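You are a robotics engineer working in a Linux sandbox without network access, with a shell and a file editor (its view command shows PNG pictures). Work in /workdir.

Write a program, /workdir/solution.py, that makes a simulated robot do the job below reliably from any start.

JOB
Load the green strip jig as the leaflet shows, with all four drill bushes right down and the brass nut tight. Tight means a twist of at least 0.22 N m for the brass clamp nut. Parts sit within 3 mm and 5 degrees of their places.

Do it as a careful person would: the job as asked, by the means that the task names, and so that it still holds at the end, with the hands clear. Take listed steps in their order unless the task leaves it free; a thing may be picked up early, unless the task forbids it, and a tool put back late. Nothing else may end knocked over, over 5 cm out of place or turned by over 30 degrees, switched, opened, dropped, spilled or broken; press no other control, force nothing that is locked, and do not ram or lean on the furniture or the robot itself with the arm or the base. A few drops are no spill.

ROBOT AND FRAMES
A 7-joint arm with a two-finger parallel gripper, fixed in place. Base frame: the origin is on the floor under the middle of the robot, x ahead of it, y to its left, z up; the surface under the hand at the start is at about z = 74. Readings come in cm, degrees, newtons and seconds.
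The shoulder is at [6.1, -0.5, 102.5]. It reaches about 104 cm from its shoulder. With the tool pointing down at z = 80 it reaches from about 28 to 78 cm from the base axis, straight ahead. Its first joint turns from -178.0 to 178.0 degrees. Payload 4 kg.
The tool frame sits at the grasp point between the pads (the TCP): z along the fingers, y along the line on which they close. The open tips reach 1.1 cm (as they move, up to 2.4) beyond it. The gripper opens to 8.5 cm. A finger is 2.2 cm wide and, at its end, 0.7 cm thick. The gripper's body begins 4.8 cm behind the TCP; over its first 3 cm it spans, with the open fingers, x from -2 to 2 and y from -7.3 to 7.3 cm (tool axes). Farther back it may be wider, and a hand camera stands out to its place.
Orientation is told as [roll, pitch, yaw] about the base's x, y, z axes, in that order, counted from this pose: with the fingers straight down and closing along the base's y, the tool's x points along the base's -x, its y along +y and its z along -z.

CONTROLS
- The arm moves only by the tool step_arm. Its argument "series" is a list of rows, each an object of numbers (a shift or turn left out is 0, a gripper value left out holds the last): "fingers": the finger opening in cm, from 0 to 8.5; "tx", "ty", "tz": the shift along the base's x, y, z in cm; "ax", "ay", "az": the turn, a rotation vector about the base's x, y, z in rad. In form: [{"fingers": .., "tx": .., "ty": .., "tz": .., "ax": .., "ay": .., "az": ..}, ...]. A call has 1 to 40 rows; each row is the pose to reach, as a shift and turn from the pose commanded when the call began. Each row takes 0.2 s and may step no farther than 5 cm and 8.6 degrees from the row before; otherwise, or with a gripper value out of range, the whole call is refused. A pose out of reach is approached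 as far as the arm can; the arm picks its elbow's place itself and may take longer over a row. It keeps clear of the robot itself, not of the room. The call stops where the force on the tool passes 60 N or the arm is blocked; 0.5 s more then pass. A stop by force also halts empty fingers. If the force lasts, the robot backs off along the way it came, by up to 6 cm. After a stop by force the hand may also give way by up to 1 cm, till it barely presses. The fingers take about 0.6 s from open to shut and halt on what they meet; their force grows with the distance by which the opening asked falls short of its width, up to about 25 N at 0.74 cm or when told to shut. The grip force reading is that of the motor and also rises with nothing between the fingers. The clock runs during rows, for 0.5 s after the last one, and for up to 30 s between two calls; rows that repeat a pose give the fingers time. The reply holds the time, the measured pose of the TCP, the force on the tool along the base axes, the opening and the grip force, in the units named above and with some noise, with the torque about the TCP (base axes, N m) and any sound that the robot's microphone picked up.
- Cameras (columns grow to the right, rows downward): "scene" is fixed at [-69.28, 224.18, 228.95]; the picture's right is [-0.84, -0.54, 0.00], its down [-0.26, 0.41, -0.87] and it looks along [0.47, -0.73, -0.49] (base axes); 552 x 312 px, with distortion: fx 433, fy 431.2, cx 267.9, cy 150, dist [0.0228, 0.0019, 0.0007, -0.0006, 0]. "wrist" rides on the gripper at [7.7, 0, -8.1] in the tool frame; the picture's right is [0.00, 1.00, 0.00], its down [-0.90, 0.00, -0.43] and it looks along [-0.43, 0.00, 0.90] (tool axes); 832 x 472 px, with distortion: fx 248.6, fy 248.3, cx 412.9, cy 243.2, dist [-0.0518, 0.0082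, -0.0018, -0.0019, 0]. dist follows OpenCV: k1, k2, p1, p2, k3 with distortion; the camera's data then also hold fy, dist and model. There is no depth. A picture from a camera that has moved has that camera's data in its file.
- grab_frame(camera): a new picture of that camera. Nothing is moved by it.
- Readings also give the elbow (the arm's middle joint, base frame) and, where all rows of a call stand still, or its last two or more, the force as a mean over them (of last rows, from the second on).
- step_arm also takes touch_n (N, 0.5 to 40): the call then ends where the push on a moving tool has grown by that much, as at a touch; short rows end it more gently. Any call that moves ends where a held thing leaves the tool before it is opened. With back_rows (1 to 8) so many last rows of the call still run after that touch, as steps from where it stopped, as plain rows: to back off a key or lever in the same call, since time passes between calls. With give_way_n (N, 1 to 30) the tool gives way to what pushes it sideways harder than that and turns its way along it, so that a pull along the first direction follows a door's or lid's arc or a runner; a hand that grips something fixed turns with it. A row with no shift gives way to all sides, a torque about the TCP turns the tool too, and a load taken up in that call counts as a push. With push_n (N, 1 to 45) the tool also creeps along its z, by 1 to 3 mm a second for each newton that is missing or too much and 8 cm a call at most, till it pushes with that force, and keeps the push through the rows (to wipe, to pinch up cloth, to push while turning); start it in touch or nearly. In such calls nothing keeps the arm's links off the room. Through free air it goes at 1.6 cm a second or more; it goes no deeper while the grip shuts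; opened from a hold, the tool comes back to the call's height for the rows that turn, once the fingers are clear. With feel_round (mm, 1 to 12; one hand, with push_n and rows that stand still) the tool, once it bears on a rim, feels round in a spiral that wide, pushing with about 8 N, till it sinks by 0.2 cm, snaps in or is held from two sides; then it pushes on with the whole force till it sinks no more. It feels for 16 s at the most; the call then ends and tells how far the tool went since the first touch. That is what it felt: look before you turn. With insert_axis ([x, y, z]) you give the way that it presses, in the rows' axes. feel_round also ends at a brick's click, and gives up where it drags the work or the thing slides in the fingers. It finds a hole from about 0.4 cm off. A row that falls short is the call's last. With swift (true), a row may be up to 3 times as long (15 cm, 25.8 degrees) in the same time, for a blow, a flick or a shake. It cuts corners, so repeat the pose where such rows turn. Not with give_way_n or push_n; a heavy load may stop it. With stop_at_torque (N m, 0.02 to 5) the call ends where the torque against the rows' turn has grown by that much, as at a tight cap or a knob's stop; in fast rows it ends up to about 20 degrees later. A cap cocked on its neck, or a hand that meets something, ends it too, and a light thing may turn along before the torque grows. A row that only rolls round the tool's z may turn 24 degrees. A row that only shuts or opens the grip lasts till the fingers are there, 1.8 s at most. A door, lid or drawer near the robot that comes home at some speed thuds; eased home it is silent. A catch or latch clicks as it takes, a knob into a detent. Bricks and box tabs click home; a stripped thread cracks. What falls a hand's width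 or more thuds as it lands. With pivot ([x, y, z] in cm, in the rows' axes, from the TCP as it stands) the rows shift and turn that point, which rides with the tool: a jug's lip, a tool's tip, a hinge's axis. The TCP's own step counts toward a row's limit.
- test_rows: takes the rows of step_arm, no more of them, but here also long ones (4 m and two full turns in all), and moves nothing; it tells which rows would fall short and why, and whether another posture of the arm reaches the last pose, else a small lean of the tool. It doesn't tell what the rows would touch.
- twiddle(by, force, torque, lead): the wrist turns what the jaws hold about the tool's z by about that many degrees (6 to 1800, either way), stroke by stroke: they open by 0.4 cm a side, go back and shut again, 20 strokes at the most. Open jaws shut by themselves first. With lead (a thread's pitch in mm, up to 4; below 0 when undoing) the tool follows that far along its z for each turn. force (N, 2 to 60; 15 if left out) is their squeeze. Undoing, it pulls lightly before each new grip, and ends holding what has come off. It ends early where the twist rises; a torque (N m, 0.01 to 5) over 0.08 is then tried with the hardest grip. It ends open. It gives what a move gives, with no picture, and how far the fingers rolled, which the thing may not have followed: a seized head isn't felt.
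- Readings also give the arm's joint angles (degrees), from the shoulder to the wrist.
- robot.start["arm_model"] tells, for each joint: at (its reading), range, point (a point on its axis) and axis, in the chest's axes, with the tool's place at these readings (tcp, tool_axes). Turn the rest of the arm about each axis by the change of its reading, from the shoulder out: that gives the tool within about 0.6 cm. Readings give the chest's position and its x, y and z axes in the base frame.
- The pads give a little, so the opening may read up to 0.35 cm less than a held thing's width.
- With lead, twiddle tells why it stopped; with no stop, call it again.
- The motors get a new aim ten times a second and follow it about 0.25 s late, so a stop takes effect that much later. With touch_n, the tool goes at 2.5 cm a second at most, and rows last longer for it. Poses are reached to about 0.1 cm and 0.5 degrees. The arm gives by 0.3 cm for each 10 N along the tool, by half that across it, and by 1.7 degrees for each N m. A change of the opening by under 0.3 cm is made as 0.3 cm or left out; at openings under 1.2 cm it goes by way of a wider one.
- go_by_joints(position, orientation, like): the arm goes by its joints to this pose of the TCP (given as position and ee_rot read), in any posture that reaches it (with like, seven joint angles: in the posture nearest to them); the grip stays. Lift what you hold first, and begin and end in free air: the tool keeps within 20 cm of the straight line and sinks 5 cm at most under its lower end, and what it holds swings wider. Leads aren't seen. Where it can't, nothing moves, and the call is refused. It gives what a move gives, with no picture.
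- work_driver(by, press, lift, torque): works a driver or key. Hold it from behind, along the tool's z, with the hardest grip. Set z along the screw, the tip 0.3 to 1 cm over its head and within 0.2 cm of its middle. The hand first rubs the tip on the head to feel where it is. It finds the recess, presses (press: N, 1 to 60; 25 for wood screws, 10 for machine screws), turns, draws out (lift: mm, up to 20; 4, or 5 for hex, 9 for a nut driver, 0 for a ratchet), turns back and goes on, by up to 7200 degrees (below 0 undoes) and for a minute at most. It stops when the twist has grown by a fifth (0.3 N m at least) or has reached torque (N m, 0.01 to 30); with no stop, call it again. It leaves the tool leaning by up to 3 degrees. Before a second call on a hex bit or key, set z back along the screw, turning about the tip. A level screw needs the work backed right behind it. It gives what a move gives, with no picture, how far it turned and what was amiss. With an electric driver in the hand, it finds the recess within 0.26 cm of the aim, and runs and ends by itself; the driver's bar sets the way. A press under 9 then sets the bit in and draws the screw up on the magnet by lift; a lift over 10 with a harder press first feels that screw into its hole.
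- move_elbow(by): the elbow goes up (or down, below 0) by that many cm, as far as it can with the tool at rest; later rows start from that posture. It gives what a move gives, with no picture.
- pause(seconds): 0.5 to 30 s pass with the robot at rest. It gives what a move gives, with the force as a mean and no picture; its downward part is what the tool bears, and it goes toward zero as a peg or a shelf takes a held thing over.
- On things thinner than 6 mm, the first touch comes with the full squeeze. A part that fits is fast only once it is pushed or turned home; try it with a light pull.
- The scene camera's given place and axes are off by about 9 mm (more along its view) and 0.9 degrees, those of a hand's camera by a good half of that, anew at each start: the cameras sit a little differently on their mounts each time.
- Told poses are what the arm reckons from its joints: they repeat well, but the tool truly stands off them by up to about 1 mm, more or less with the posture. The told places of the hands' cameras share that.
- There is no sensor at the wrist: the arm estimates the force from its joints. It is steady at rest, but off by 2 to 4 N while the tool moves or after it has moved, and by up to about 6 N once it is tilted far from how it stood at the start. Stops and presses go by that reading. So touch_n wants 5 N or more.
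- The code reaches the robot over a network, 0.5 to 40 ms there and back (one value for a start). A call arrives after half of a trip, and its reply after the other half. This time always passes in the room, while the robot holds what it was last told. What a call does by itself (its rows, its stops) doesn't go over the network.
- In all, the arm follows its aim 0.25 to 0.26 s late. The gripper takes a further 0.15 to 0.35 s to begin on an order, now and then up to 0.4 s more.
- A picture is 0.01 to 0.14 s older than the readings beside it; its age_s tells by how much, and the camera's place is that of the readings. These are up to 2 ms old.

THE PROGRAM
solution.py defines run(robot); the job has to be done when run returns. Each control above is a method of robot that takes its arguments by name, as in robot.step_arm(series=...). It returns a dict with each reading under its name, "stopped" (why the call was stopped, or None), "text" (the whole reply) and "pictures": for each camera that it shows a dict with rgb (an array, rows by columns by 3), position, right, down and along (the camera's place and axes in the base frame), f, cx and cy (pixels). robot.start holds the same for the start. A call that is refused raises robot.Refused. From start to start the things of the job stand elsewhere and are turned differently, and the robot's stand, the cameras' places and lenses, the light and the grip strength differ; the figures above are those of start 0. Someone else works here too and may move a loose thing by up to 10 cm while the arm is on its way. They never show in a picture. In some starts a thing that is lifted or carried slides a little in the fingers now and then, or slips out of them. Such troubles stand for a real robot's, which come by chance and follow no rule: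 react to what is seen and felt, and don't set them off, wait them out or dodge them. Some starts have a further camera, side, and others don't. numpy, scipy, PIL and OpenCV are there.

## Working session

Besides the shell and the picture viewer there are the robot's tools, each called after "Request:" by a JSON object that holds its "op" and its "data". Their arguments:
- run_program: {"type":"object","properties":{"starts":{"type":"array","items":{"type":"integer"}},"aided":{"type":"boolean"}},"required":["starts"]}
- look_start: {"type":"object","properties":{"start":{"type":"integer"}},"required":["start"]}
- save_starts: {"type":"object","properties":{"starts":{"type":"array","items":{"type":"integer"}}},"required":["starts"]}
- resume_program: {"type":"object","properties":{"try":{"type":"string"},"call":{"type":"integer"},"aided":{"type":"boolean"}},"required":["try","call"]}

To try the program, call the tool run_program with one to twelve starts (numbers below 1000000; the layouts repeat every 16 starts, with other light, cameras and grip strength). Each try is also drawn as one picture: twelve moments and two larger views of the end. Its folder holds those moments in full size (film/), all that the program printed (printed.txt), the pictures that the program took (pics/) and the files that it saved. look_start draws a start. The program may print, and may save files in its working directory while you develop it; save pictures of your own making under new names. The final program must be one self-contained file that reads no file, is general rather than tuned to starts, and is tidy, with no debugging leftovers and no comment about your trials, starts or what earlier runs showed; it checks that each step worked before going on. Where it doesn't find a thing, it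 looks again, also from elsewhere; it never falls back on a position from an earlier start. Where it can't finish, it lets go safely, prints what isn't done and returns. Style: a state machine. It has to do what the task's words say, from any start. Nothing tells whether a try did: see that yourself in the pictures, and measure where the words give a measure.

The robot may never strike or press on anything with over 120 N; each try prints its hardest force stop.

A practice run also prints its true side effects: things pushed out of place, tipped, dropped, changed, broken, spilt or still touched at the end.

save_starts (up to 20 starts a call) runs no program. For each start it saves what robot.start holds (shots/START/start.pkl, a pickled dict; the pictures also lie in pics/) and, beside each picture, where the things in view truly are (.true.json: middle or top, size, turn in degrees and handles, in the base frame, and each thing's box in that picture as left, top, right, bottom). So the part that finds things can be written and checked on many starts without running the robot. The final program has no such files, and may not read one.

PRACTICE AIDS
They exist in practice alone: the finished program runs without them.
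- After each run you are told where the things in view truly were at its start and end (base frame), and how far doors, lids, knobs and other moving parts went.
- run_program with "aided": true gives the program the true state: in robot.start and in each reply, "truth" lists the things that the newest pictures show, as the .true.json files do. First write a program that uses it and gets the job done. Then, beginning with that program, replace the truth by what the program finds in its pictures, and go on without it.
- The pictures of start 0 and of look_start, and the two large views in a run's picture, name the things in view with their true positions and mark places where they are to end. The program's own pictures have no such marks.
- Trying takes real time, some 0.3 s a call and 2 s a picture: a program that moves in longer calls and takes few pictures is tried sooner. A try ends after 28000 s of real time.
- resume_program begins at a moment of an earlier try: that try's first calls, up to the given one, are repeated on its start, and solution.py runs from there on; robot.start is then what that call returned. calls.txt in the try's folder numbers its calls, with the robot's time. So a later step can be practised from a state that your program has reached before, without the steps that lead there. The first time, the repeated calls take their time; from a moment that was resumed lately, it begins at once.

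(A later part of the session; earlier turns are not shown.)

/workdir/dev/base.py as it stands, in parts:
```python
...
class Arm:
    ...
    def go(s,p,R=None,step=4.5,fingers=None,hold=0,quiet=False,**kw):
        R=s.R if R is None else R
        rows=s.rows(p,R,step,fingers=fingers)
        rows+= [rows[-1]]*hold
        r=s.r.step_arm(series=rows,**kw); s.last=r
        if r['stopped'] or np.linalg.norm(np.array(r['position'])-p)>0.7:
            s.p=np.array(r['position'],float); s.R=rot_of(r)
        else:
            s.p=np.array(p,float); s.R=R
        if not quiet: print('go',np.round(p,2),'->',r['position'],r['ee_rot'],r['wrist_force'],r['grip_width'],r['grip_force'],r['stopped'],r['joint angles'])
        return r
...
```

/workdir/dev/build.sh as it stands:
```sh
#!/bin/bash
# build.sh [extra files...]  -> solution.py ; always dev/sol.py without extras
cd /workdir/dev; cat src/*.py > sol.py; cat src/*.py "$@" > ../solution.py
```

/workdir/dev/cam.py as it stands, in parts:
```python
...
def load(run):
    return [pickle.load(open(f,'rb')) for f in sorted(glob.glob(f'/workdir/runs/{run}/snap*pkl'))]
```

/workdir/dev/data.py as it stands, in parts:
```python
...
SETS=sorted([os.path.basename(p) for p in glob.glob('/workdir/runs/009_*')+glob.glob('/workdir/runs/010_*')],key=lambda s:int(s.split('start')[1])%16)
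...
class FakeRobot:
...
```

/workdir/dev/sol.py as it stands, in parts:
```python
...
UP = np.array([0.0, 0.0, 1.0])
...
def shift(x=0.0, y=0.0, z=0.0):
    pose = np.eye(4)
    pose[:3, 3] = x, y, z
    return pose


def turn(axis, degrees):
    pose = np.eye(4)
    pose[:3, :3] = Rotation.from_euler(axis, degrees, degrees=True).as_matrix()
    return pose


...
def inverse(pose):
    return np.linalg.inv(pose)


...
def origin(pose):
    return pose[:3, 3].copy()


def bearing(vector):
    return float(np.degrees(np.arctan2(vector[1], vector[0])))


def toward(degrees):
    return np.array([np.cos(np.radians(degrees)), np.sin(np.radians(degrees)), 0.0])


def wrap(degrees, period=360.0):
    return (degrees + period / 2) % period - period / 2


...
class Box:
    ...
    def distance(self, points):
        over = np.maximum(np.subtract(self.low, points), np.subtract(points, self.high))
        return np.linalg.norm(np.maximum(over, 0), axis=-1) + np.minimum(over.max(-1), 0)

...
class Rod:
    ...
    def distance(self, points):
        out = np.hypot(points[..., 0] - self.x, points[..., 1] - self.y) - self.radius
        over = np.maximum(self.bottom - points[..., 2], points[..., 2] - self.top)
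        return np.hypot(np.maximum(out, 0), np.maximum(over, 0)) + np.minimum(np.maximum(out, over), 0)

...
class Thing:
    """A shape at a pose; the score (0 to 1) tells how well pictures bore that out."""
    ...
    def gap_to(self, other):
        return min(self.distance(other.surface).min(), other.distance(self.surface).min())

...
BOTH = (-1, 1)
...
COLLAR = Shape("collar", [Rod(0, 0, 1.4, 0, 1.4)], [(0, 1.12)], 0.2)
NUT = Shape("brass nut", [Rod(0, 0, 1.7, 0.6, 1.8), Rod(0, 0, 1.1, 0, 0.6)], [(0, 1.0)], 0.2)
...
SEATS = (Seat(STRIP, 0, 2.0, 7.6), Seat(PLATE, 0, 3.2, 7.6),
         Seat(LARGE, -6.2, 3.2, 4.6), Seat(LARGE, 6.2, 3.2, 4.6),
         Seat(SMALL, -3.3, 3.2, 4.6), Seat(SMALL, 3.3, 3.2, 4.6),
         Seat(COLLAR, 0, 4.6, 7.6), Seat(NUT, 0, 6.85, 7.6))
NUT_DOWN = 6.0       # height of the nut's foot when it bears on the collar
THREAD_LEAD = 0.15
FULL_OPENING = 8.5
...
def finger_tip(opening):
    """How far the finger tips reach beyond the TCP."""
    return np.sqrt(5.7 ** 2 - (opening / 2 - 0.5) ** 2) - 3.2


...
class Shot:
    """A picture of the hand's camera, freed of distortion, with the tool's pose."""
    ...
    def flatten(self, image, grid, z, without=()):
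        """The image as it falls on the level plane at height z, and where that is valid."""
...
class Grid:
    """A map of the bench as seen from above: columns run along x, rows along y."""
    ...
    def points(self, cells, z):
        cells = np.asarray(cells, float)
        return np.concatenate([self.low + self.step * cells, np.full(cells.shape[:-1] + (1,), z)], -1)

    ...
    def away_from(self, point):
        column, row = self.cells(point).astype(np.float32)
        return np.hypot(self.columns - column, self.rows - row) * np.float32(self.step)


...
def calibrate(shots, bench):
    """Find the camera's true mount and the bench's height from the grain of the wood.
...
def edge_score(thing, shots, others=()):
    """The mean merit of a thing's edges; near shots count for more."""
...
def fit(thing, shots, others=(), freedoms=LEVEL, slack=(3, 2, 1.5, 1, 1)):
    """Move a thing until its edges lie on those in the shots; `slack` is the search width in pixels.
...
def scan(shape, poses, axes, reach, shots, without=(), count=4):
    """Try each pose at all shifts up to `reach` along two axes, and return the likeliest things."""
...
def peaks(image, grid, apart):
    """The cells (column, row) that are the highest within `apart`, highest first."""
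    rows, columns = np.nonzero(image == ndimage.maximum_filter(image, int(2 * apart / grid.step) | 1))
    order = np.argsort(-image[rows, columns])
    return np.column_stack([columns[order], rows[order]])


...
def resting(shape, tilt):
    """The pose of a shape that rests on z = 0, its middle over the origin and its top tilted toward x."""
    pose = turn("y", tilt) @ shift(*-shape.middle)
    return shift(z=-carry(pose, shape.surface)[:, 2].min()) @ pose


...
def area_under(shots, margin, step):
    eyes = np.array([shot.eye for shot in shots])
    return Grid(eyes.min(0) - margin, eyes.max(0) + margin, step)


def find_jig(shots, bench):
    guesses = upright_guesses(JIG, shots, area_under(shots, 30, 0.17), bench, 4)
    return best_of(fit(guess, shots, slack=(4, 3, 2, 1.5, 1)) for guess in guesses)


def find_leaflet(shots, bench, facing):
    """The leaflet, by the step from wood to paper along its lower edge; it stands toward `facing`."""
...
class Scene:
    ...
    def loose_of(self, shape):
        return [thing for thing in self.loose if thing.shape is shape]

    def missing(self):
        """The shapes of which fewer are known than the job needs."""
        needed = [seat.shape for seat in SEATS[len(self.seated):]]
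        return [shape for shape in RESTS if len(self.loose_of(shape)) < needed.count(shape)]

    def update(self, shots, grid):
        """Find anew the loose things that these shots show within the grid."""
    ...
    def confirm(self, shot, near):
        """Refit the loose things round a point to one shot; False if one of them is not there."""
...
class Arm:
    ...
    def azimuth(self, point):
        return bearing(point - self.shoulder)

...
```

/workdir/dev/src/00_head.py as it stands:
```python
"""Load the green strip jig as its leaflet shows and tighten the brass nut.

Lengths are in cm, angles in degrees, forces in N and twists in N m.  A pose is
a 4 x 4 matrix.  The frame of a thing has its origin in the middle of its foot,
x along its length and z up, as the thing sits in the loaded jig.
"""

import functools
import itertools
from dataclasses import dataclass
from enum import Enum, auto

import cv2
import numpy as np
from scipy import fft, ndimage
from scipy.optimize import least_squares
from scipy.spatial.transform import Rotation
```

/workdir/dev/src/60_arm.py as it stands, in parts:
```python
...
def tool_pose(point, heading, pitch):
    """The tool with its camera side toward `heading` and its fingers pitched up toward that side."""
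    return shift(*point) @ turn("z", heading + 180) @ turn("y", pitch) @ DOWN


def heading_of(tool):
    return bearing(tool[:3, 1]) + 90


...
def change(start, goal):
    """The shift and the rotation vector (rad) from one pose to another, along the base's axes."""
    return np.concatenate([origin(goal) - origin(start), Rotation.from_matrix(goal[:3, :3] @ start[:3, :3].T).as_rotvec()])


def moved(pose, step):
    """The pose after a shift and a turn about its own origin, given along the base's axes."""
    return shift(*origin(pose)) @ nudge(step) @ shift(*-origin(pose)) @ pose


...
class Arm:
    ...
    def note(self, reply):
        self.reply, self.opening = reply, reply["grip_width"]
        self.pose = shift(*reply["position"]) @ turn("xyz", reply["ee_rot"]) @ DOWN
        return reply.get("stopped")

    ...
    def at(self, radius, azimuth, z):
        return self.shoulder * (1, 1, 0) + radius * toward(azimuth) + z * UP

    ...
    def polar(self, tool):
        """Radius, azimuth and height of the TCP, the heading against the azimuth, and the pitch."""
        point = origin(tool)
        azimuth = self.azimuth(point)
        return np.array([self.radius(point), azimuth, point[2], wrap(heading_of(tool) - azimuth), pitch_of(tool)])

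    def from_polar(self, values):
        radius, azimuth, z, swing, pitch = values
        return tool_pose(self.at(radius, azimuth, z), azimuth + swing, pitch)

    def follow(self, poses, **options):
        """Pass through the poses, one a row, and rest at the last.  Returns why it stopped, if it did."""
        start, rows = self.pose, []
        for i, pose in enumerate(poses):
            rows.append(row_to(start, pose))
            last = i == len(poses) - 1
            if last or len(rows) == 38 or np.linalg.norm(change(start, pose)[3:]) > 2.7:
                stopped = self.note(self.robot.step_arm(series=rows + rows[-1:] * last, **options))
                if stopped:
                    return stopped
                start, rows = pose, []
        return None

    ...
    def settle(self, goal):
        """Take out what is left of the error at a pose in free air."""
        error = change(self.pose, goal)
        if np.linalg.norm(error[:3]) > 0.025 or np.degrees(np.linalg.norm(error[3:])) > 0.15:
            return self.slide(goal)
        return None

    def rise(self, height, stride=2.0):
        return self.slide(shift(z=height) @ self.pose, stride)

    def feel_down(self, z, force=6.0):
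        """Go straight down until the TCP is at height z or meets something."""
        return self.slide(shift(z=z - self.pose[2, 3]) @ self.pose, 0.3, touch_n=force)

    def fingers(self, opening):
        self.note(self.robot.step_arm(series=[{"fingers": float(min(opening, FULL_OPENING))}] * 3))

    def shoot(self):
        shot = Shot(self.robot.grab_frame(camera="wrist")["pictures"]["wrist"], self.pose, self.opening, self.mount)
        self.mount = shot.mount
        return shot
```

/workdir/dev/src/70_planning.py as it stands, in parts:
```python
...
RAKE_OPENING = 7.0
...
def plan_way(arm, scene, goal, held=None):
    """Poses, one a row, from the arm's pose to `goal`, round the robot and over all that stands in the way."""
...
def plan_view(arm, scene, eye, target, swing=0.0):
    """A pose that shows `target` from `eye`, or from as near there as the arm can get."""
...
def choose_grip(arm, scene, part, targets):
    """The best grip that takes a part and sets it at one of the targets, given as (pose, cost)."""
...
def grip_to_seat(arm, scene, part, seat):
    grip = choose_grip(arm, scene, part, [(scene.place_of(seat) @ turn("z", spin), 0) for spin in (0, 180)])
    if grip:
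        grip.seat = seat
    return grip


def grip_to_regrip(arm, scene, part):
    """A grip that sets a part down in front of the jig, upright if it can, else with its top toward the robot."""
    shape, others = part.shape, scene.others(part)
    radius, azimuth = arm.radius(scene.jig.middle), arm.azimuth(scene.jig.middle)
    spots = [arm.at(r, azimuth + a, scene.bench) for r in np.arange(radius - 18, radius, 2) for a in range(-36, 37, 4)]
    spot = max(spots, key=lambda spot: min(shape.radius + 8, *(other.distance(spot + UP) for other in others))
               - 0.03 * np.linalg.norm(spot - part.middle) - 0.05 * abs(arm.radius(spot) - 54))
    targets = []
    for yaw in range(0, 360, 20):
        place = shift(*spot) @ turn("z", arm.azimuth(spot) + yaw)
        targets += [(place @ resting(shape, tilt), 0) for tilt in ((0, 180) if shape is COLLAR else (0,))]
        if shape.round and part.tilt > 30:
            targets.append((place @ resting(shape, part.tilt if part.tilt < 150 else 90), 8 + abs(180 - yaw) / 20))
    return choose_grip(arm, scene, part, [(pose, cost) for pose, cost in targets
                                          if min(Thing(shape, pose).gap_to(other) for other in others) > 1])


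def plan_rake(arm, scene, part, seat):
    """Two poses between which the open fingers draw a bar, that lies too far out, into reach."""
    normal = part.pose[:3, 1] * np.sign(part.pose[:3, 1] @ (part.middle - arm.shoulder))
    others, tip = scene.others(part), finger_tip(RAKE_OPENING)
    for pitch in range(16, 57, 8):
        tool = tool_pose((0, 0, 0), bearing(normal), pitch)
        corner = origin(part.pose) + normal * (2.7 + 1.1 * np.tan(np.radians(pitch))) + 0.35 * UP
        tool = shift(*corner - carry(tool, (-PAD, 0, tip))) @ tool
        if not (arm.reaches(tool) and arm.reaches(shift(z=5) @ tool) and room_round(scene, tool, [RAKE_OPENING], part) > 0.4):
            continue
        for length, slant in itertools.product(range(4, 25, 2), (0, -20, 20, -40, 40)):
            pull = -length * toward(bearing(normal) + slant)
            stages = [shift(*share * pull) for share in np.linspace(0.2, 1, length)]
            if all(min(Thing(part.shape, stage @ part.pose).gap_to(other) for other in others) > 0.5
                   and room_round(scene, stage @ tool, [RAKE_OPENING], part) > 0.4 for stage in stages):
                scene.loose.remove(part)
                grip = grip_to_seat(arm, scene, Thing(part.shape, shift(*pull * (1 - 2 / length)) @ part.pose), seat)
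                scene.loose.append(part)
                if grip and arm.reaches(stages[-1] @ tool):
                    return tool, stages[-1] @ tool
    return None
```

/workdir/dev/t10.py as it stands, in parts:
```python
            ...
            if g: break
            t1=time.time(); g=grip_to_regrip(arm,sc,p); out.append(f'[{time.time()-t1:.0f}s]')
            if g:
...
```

```bash
cd /workdir/dev; cat > t11.py <<'E'
from data import *
import json
def green_az(shot,arm):
    grid=Grid(arm.shoulder-90,arm.shoulder+90,0.5)
    flat,valid=shot.flatten(shot.tones,grid,76)
    valid&=np.abs(grid.away_from(arm.shoulder)-62)<22
    red,green=flat[...,1],flat[...,2]
    over_red,over_blue=green-red/2,green+red/2
    wood=np.median(over_red[valid&(red>np.median(red[valid]))])
    g=np.clip(np.minimum(over_red-wood,2*over_blue+0.1),0,0.3)*valid
    g=cv2.GaussianBlur(g.astype(np.float32),(0,0),6)
    c=peaks(g,grid,10)
    return [(arm.azimuth(grid.points(k,76)),g[k[1],k[0]]) for k in c[:2]]
J=pickle.load(open('jigs.pkl','rb'))
for f in sorted(glob.glob('/workdir/shots/*/start.pkl'),key=lambda f:int(f.split('/')[-2])):
    n=int(f.split('/')[-2]); r=FakeRobot(); r.start=pickle.load(open(f,'rb')); arm=Arm(r)
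    s=Shot(r.start['pictures']['wrist'],arm.pose,arm.opening); az=arm.azimuth(J[SETS[n%16]][:3,3])
    print(n,' '.join(f'{wrap(a-az):.0f}:{v:.2f}' for a,v in green_az(s,arm)),end=' | ')
E
python3 t11.py
```

```text
0 5:0.24 1:0.17 | 1 5:0.26 1:0.14 | 2 4:0.22 69:0.11 | 3 3:0.25 -63:0.11 | 4 4:0.26 1:0.18 | 5 5:0.23 -70:0.10 | 6 4:0.25 -1:0.17 | 7 113:0.16 -7:0.10 | 8 4:0.25 -6:0.18 | 9 8:0.22 9:0.15 | 10 5:0.25 -10:0.15 | 11 4:0.24 -3:0.17 | 12 4:0.25 -10:0.17 | 13 3:0.26 -11:0.17 | 14 4:0.25 -7:0.16 | 15 4:0.25 2:0.15 | 16 4:0.25 1:0.18 | 17 -4:0.25 -3:0.16 | 18 4:0.26 -2:0.17 | 19 -5:0.24 -5:0.11 | 20 6:0.25 -15:0.13 | 21 4:0.23 -66:0.09 | 23 -4:0.22 112:0.12 | 37 5:0.26 -70:0.12 | 40 4:0.25 -6:0.17 | 43 5:0.25 -4:0.17 | 100 5:0.23 -14:0.15 | 1001 5:0.26 -1:0.20 | 5002 6:0.25 -14:0.15 | 77777 3:0.25 -5:0.16 | 123456 8:0.21 1:0.17 | 999999 5:0.24 -15:0.16 | 
```

```bash
cd /workdir/dev; python3 - <<'E'
s=open('src/00_head.py').read()
s=s.replace("import itertools\n","import itertools\nfrom collections import Counter\n")
open('src/00_head.py','w').write(s)

s=open('src/70_planning.py').read()
a=s.index("def grip_to_regrip"); b=s.index("def plan_rake")
s=s[:a]+'''def spare_places(arm, scene, part):
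    """Places in front of the jig, as (pose, cost), to set a part down: upright, or else lying crosswise."""
    shape, others = part.shape, scene.others(part)
    radius, azimuth = arm.radius(scene.jig.middle), arm.azimuth(scene.jig.middle)
    spots = [arm.at(r, azimuth + a, scene.bench) for r in np.arange(radius - 18, radius, 2) for a in range(-36, 37, 4)]
    spot = max(spots, key=lambda spot: min(shape.radius + 8, *(other.distance(spot + UP) for other in others))
               - 0.03 * np.linalg.norm(spot - part.middle) - 0.05 * abs(arm.radius(spot) - 54))
    places = []
    for yaw in range(-180, 180, 20):
        place = shift(*spot) @ turn("z", arm.azimuth(spot) + yaw)
        places += [(place @ resting(shape, tilt), 0) for tilt in ((0, 180) if shape is COLLAR else (0,))]
        if shape.round and part.tilt > 30:
            places.append((place @ resting(shape, part.tilt if part.tilt < 150 else 90), 12 + abs(abs(yaw) - 100) / 10))
    return [(pose, cost) for pose, cost in places if min(Thing(shape, pose).gap_to(other) for other in others) > 1]


'''+s[b:]
open('src/70_planning.py','w').write(s)

s=open('src/60_arm.py').read()
s=s.replace('''    def follow(self''','''    def unwind(self, azimuth, z):
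        """Go to a posture with the elbow up and the wrist in the middle of its range."""
        self.note(self.robot.go_by_joints(position=self.at(50, azimuth, z).tolist(), like=[azimuth, 20, 0, 80, 0, 80, 0],
                                          orientation=[0, 0, wrap(azimuth - 180)]))

    def follow(self''')
open('src/60_arm.py','w').write(s)
E
sed -i 's/g=grip_to_regrip(arm,sc,p)/g=choose_grip(arm,sc,p,spare_places(arm,sc,p))/' t10.py
cat > src/80_job.py <<'E'


# ---------------------------------------------------------------- the job

BENCH = 74.0    # about the height of the bench top
HOVER = 6.5     # how high over a grip the hand takes its last look
OVER_JIG = 9.1  # the height of a part's foot when it is brought over the jig
TIGHT = 0.3     # the twist to which the nut is turned


class State(Enum):
    ORIENT = auto()
    SURVEY = auto()
    CHOOSE = auto()
    SEARCH = auto()
    RAKE = auto()
    AIM = auto()
    TAKE = auto()
    BRING = auto()
    LOWER = auto()
    RELEASE = auto()
    RECOVER = auto()
    TIGHTEN = auto()
    INSPECT = auto()
    DONE = auto()
    FAILED = auto()


class Stopped(Exception):
    """A move through free air did not get to its end."""


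def log(*a):
    pass


class Job:
    def __init__(self, robot):
        self.arm = Arm(robot)
        self.scene = None
        self.overviews = []
        self.focus = origin(self.arm.pose)    # where to look next for what is not known
        self.part = self.grip = self.rake_way = None
        self.holding = False
        self.visits = Counter()
        self.round = 0

    def run(self):
        state = State.ORIENT
        while state not in (State.DONE, State.FAILED):
            step = state, len(self.scene.seated) if self.scene else 0
            self.round = self.visits[step]
            self.visits[step] += 1
            log("STATE", step, self.round)
            if self.round > 8:
                break
            try:
                state = getattr(self, state.name.lower())()
            except Stopped as why:
                log("STOPPED", why)
                state = State.RECOVER
        print(state)

    # ---- moving and looking

    def go(self, goal):
        held = self.grip.held if self.holding else None
        why = self.arm.follow(plan_way(self.arm, self.scene, goal, held)) or self.arm.settle(goal)
        if why:
            raise Stopped(why)

    def look(self, views):
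        """A shot for each (eye, target, swing) that the arm can get to."""
        shots = []
        for view in views:
            tool = plan_view(self.arm, self.scene, *view)
            if tool is not None:
                why = self.arm.follow(plan_way(self.arm, self.scene, tool))
                if why:
                    raise Stopped(why)
                shots.append(self.arm.shoot())
        return shots

    def look_round(self, point):
        arm, point = self.arm, np.append(point[:2], self.scene.bench)
        out, side = toward(arm.azimuth(point)), toward(arm.azimuth(point) + 90)
        shots = self.look([(point + a * out + b * side + 22 * UP, point, 0) for a, b in ((-9, -8), (3, -8), (3, 8), (-9, 8))])
        self.scene.update(shots, Grid(point - 20, point + 20, 0.125))
        log("LOOKED", self.scene.loose)
        return shots

    def look_at_jig(self):
        jig = self.scene.jig.middle
        side = toward(self.arm.azimuth(jig) + 90)
        return self.look([(jig + s * 10 * side + 17 * UP, jig, s * 80) for s in BOTH])

    # ---- the states

    def orient(self):
        """Look over the bench from high up until the jig and the leaflet are found."""
        arm = self.arm
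        azimuth = arm.azimuth(self.focus)
        arm.rise(BENCH + 38 - arm.pose[2, 3])
        arm.unwind(azimuth, BENCH + 38)
        for offset, swing, pitch in ((-22, 100, 0), (-8, 25, 28), (8, -25, 28), (22, -100, 0)):
            arm.slide(arm.from_polar((50, azimuth + offset, BENCH + 31, swing, pitch)), 4)
            self.overviews.append(arm.shoot())
        bench = calibrate(self.overviews, BENCH)
        arm.mount = self.overviews[0].mount
        jig = bench and find_jig(self.overviews, bench)
        leaflet = jig and find_leaflet(self.overviews, bench, arm.azimuth(jig.middle))
        log("ORIENT", bench, jig, leaflet)
        if leaflet:
            self.scene = Scene(bench, jig, leaflet)
            return State.SURVEY
        self.focus = jig.middle if jig else arm.at(50, azimuth + 35 * (self.round + 1) * (-1) ** self.round, BENCH)
        return State.ORIENT

    def survey(self):
        """Look at all of the bench that the arm can reach, and take stock."""
        arm, scene = self.arm, self.scene
        azimuth = arm.azimuth(scene.jig.middle) + 6 * wrap(self.round, 3)
        arcs = [(71, offset, 4.5) for offset in range(45, -46, -18)] + [(52, offset, -1) for offset in range(-39, 40, 26)]
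        shots = self.look([(arm.at(radius, azimuth + offset, scene.bench + 26),
                            arm.at(radius + ahead, azimuth + offset, scene.bench), 0) for radius, offset, ahead in arcs])
        shots += self.look_at_jig()
        if self.round == 0:
            shots += self.overviews
            bench = calibrate(shots, scene.bench) or scene.bench
            arm.mount = shots[0].mount
            for thing in scene.things:
                thing.pose = shift(z=bench - scene.bench) @ thing.pose
            scene.bench = bench
        scene.jig = fit(scene.jig, shots, scene.others(scene.jig), slack=(6, 4, 3, 2, 1.5, 1, 1))
        scene.leaflet = fit(scene.leaflet, shots, slack=(9, 6, 4, 3, 2, 1.5))
        scene.update(shots, area_under(shots, 22, 0.125))
        log("SURVEY", scene.bench, scene.things)
        return State.CHOOSE

    def choose(self):
        """Pick the part for the next seat, and how to get it there."""
        arm, scene = self.arm, self.scene
        if len(scene.seated) == len(SEATS):
            return State.TIGHTEN
        seat = SEATS[len(scene.seated)]
        parts = scene.loose_of(seat.shape)
        for plan in (lambda part: grip_to_seat(arm, scene, part, seat),
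                     lambda part: choose_grip(arm, scene, part, spare_places(arm, scene, part))):
            choices = [(grip, part) for part in parts if (grip := plan(part))]
            if choices:
                self.grip, self.part = min(choices, key=lambda choice: choice[0].cost)
                log("GRIP", self.part, arm.polar(self.grip.tool), self.grip.opening, self.grip.cost, self.grip.seat is not None)
                return State.AIM
        for self.part in parts:
            self.focus = self.part.middle
            self.rake_way = None if seat.shape.round else plan_rake(arm, scene, self.part, seat)
            if self.rake_way:
                return State.RAKE
        return State.SEARCH

    def search(self):
        """Look round where a part was last, and over the whole bench if it is not there."""
        shape = SEATS[len(self.scene.seated)].shape
        self.look_round(self.focus)
        return State.SURVEY if shape in self.scene.missing() else State.CHOOSE

    def hover_over(self, tool, opening):
        """Go over a pose at the part and look.  Returns the pose made good, or None if things have moved."""
        arm, before = self.arm, self.part.pose
        self.go(shift(z=HOVER) @ tool)
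        arm.fingers(opening)
        self.focus = self.part.middle
        there = self.scene.confirm(arm.shoot(), self.part.middle)
        log("AIM", there, self.part, change(before, self.part.pose))
        return self.part.pose @ inverse(before) @ tool if there else None

    def rake(self):
        arm = self.arm
        start, end = self.rake_way
        tool = self.hover_over(start, RAKE_OPENING)
        if tool is None:
            return State.SEARCH
        arm.slide(shift(z=2.5) @ tool)
        if not arm.feel_down(tool[2, 3]):
            arm.slide(end, 0.5, touch_n=20)
            arm.slide(shift(*0.5 * toward(heading_of(end))) @ arm.pose)
        arm.rise(HOVER)
        self.focus = self.part.middle + origin(end) - origin(start)
        return State.SEARCH

    def aim(self):
        tool = self.hover_over(self.grip.tool, self.grip.opening)
        if tool is None:
            return State.SEARCH
        self.grip.tool = tool
        return State.TAKE

    def take(self):
        arm, grip = self.arm, self.grip
        arm.slide(shift(z=3.5) @ grip.tool)
        why = arm.feel_down(grip.tool[2, 3])
        log("DOWN", why, change(grip.tool, arm.pose))
        if arm.pose[2, 3] > grip.tool[2, 3] + 0.25:
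            return State.RECOVER
        arm.settle(grip.tool)
        arm.fingers(0)
        log("SHUT", arm.opening, arm.reply["grip_force"], arm.reply["wrist_force"], change(grip.tool, arm.pose))
        if abs(arm.opening - grip.width + 0.05) > 0.3:
            return State.RECOVER
        shot = arm.shoot()
        seen = fit(Thing(grip.held.shape, grip.tool @ grip.held.pose), [shot])
        log("HELD0", seen, change(grip.held.pose, inverse(arm.pose) @ seen.pose))
        log("HELD0free", change(grip.held.pose, self.see_held(shot).pose))
        grip.held.pose = inverse(arm.pose) @ seen.pose
        self.scene.loose.remove(self.part)
        self.holding = True
        why = arm.rise(4.5, 1.0)
        if why:
            raise Stopped(why)
        return State.BRING

    def see_held(self, shot):
        """The part between the pads, as a shot shows it, in the tool's frame."""
        held, (x, y, z) = self.grip.held, shot.tool[:3, :3].T
        freedoms = np.array([[*x, 0, 0, 0], [*z, 0, 0, 0], [0, 0, 0, *y]])
        pads = shift(z=finger_tip(shot.opening) - 0.6)
        poses = [shot.tool @ pads @ turn("y", angle) @ inverse(pads) @ held.pose for angle in range(-30, 31, 4)]
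        guesses = [Thing(held.shape, shot.tool @ held.pose)] + scan(held.shape, poses, (x, z), 1.2, [shot])
        fits = [fit(guess, [shot], freedoms=freedoms) for guess in guesses]
        seen = max(fits, key=lambda thing: thing.score)
        log("SEE", edge_score(guesses[0], [shot]), fits[0].score, seen.score)
        return Thing(held.shape, inverse(shot.tool) @ seen.pose, seen.score)

    def bring(self):
        arm, scene, grip = self.arm, self.scene, self.grip
        lift = OVER_JIG - grip.seat.foot if grip.seat else 4.5
        self.go(shift(z=lift) @ grip.target @ inverse(grip.held.pose))
        shot = arm.shoot()
        seen = self.see_held(shot)
        slide = change(grip.held.pose, seen.pose)
        log("HELD1", seen.score, slide, arm.opening, arm.reply["ft_torque"])
        if grip.seat:
            jig = fit(scene.jig, [shot], scene.others(scene.jig) + [Thing(seen.shape, shot.tool @ seen.pose)], np.eye(6)[[0, 1, 2, 5]])
            log("JIG", jig.score, change(scene.jig.pose, jig.pose))
        if np.linalg.norm(slide[:3]) > 0.2 or np.degrees(np.linalg.norm(slide[3:])) > 2.5:
            log("SLID")
            grip.held = seen
            return State.BRING
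        return State.LOWER

    def lower(self):
        arm, grip = self.arm, self.grip
        goal = grip.target @ inverse(grip.held.pose)
        depth = grip.seat.entry - grip.seat.foot if grip.seat else 0
        arm.slide(shift(z=depth + 0.6) @ goal, 0.45, touch_n=8)
        arm.settle(shift(z=depth + 0.6) @ goal)
        for attempt in range(3):
            why = arm.feel_down(goal[2, 3] - 0.4, stride=0.15)
            short = arm.pose[2, 3] - goal[2, 3]
            log("LOWER", why, change(goal, arm.pose), arm.reply["wrist_force"], arm.reply["ft_torque"], arm.opening)
            if arm.opening < grip.width - 0.5:
                return State.RECOVER
            if short < 0.15 or not grip.seat:
                return State.RELEASE
            if attempt:
                why = arm.note(arm.robot.step_arm(series=[{}] * 3, push_n=10, feel_round=3, insert_axis=[0, 0, -1]))
                log("FEEL", why, change(goal, arm.pose), arm.reply["text"])
        arm.rise(depth + 1 - short, 0.5)
        return State.BRING

    def release(self):
        arm, scene, grip = self.arm, self.scene, self.grip
        arm.fingers(grip.width + 1.0)
        self.holding = False
        arm.rise(2.0, 0.7)
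        arm.rise(HOVER - 2.0)
        part = Thing(grip.held.shape, grip.target)
        seen = fit(part, [arm.shoot()], scene.things, np.eye(6)[[0, 1, 2] + [5] * (not part.shape.round)])
        log("PLACED", seen, change(part.pose, seen.pose))
        self.focus = part.middle
        (scene.seated if grip.seat else scene.loose).append(part)
        return State.CHOOSE if grip.seat else State.SEARCH

    def recover(self):
        arm = self.arm
        log("RECOVER", arm.opening, self.holding, arm.reply["text"])
        if self.holding and abs(arm.opening - self.grip.width) < 0.4:
            arm.rise(2.0, 0.5)
            return State.BRING
        if self.holding:
            self.focus = origin(arm.pose)
        self.holding = False
        arm.fingers(self.grip.opening if self.grip else FULL_OPENING)
        arm.rise(4.0, 1.0)
        return State.SEARCH

    def tighten(self):
        arm, scene = self.arm, self.scene
        nut = scene.seated[-1]
        foot = nut.pose[2, 3] - scene.jig.pose[2, 3]
        tool = tool_pose(origin(nut.pose) + (0.45 + finger_tip(NUT.width)) * UP, arm.azimuth(nut.middle) + 85, 0)
        self.go(shift(z=HOVER) @ tool)
        arm.fingers(NUT.width + 1.4)
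        arm.slide(shift(z=2.5) @ tool)
        if arm.feel_down(tool[2, 3]):
            return State.RECOVER
        arm.settle(tool)
        by = min(1500, (foot - NUT_DOWN + 0.15) / THREAD_LEAD * 360)
        why = arm.note(arm.robot.twiddle(by=by, force=15, torque=TIGHT, lead=10 * THREAD_LEAD))
        log("TWIDDLE", by, why, arm.reply["fingers rolled"], arm.reply["strokes"], change(tool, arm.pose))
        arm.rise(2.0, 0.7)
        arm.rise(HOVER - 2.0)
        shots = self.look_at_jig()
        guesses = [Thing(NUT, scene.jig.pose @ shift(z=z)) for z in np.arange(NUT_DOWN, 7.7, 0.2)]
        seen = max((fit(guess, shots, scene.others(nut), np.eye(6)[:3]) for guess in guesses), key=lambda thing: thing.score)
        log("NUT", seen.score, change(scene.jig.pose, seen.pose))
        nut.pose = scene.jig.pose @ shift(z=seen.pose[2, 3] - scene.jig.pose[2, 3])
        return State.INSPECT if why and nut.pose[2, 3] - scene.jig.pose[2, 3] < NUT_DOWN + 0.12 else State.TIGHTEN

    def inspect(self):
        return State.DONE


def run(robot):
    Job(robot).run()
E
python3 - <<'E'
s=open('/workdir/dev/src/60_arm.py').read()
s=s.replace('''    def feel_down(self, z, force=6.0):
        """Go straight down until the TCP is at height z or meets something."""
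        return self.slide(shift(z=z - self.pose[2, 3]) @ self.pose, 0.3, touch_n=force)''','''    def feel_down(self, z, force=6.0, stride=0.3):
        """Go straight down until the TCP is at height z or meets something."""
        return self.slide(shift(z=z - self.pose[2, 3]) @ self.pose, stride, touch_n=force)''')
open('/workdir/dev/src/60_arm.py','w').write(s)
E
cat > debug.py <<'E'


# ======== debug hook
import pickle, traceback, time
_L = open("log.txt", "w"); _S = []; _job = [None]; _n = [0]
def _f(x):
    if isinstance(x, Thing): return f"<{x.shape.name} {np.round(x.middle, 2).tolist()} y{bearing(x.pose[:3, 0]):.1f} t{x.tilt:.1f} s{x.score:.2f}>"
    if isinstance(x, np.ndarray) and x.shape == (6,): return str(np.round(x[:3], 2).tolist()) + str(np.round(np.degrees(x[3:]), 1).tolist())
    if isinstance(x, np.ndarray): return str(np.round(x, 2).tolist())
    if isinstance(x, (list, tuple)): return "[" + " ".join(_f(y) for y in x) + "]"
    if isinstance(x, float): return f"{x:.2f}"
    if isinstance(x, Enum): return x.name
    return str(x).replace("\n", "; ")
def log(*a):
    print(f"c{_n[0]} p{len(_S)}", *map(_f, a), file=_L, flush=True)
class _Proxy:
    def __init__(s, robot): s._r = robot; s.start = robot.start; s.Refused = robot.Refused; s.truth = None; s.C = open("moves.txt", "w")
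    def __getattr__(s, name):
        def call(**kw):
            _n[0] += 1
            r = getattr(s._r, name)(**kw)
            if name == "grab_frame":
                s.truth = r.get("truth"); s.pic = {k: v for k, v in r["pictures"]["wrist"].items() if k != "rgb"}
            else:
                print(_n[0], name, len(kw.get("series", [])), {k: v for k, v in kw.items() if k != "series"}, r["text"].replace("\n", "; "), file=s.C, flush=True)
                for line in r["text"].split("\n"):
                    if "sound" in line or "heard" in line: log("SOUND", line)
            return r
        return call
_shoot = Arm.shoot
def _shoot2(self):
    shot = _shoot(self); j = _job[0]; sc = j.scene
    pack = lambda T: [(t.shape.name, t.pose.copy(), t.score) for t in T]
    _S.append(dict(call=_n[0], pic=self.robot.pic, tool=shot.tool, opening=shot.opening, mount=shot.mount, truth=self.robot.truth,
                   scene=sc and (sc.bench, pack([sc.jig, sc.leaflet]), pack(sc.seated), pack(sc.loose)),
                   held=pack([j.grip.held]) if j.grip else None, holding=j.holding))
    return shot
Arm.shoot = _shoot2
def run(robot):
    t0 = time.time(); c0 = time.process_time()
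    _job[0] = Job(_Proxy(robot))
    try:
        _job[0].run()
    except Exception:
        log(traceback.format_exc()); print(traceback.format_exc()[-600:])
    finally:
        pickle.dump(_S, open("shots.pkl", "wb"))
        v = _job[0].visits
        print(f"{time.time() - t0:.0f}s cpu{time.process_time() - c0:.0f} {_n[0]}c {len(_S)}p", " ".join(f"{k[0].name}{k[1]}x{n}" for k, n in v.items() if n > 1 or k[0].name in ("RECOVER", "SEARCH", "RAKE")))
E
./build.sh debug.py; timeout 100 python3 -u t10.py 5 8 11
```

```text
start5 2s blue plate r79 p16 s40 o1.8 c3.0 | [0s] | RELAY small bush t90 [ 81. -12.  77. -10.  24.] w2.0 o1.8 -> [  57.  -16.   77. -100.   24.] t90 c15.3 | [0s] | RELAY small bush t90 [ 57. -17.  77. -99. -24.] w2.0 o1.8 -> [ 57. -14.  77. -82.  66.] t0 c5.1
start8 3s [0s] | RELAY small bush t73 [57. -3. 77.  0.  0.] w2.0 o1.8 -> [41.  2. 77. 81.  0.] t73 c12.3 | [0s] | RELAY small bush t73 [41.  1. 77. 82. 32.] w2.0 o1.8 -> [ 41.   5.  77.  78. -41.] t0 c4.7
start11 3s [0s] | RELAY small bush t73 [  70.   -4.   77. -148.   -8.] w2.0 o1.8 -> [ 55.  -4.  77. -82.  65.] t0 c4.1
```

Request:
{"op": "run_program", "data": {"starts": [0], "aided": true}}

```text
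start 0: the program ran to its end; ended at 745 s after 311 calls; force stops 2, the hardest at 60 N; side effects: none; picture: runs/011_start0/film.png
truly, at the start (base frame, cm): steel wear strip middle [54.3, 31.0, 74.6], turned 28.0 degrees; blue bush plate middle [74.4, 45.5, 74.7], turned 19.0 degrees; large drill bush middle [56.0, -1.7, 75.3], turned -137.0 degrees; large drill bush middle [71.0, -15.2, 75.9], turned -90.0 degrees; small drill bush middle [65.3, -20.2, 75.3], turned -15.0 degrees; small drill bush middle [62.7, -28.0, 75.3], turned 170.0 degrees; clamp collar middle [80.5, -20.4, 74.7], turned 169.0 degrees; brass clamp nut middle [48.2, -20.1, 74.9], turned 122.0 degrees
truly, at the end (base frame, cm): steel wear strip middle [66.0, 10.0, 76.6], turned 90.0 degrees; blue bush plate middle [66.0, 10.0, 77.9], turned -90.0 degrees; large drill bush middle [66.1, 3.8, 78.6], turned -71.0 degrees; large drill bush middle [66.0, 16.2, 78.6], turned -30.0 degrees; small drill bush middle [66.0, 6.7, 78.6], turned 90.0 degrees; small drill bush middle [66.0, 13.3, 78.6], turned -120.0 degrees; clamp collar middle [66.0, 10.0, 79.3], turned -86.0 degrees; brass clamp nut middle [66.0, 10.0, 81.0], turned 48.0 degrees; leaflet middle [90.6, 11.8, 87.3], turned -99.0 degrees; drill bush block middle [71.0, -17.0, 74.9], turned -90.0 degrees
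State.DONE
418s cpu28 311c 68p BRING2x2 BRING3x2 BRING4x9 LOWER4x2 BRING5x2 BRING7x2 TIGHTEN8x4
```

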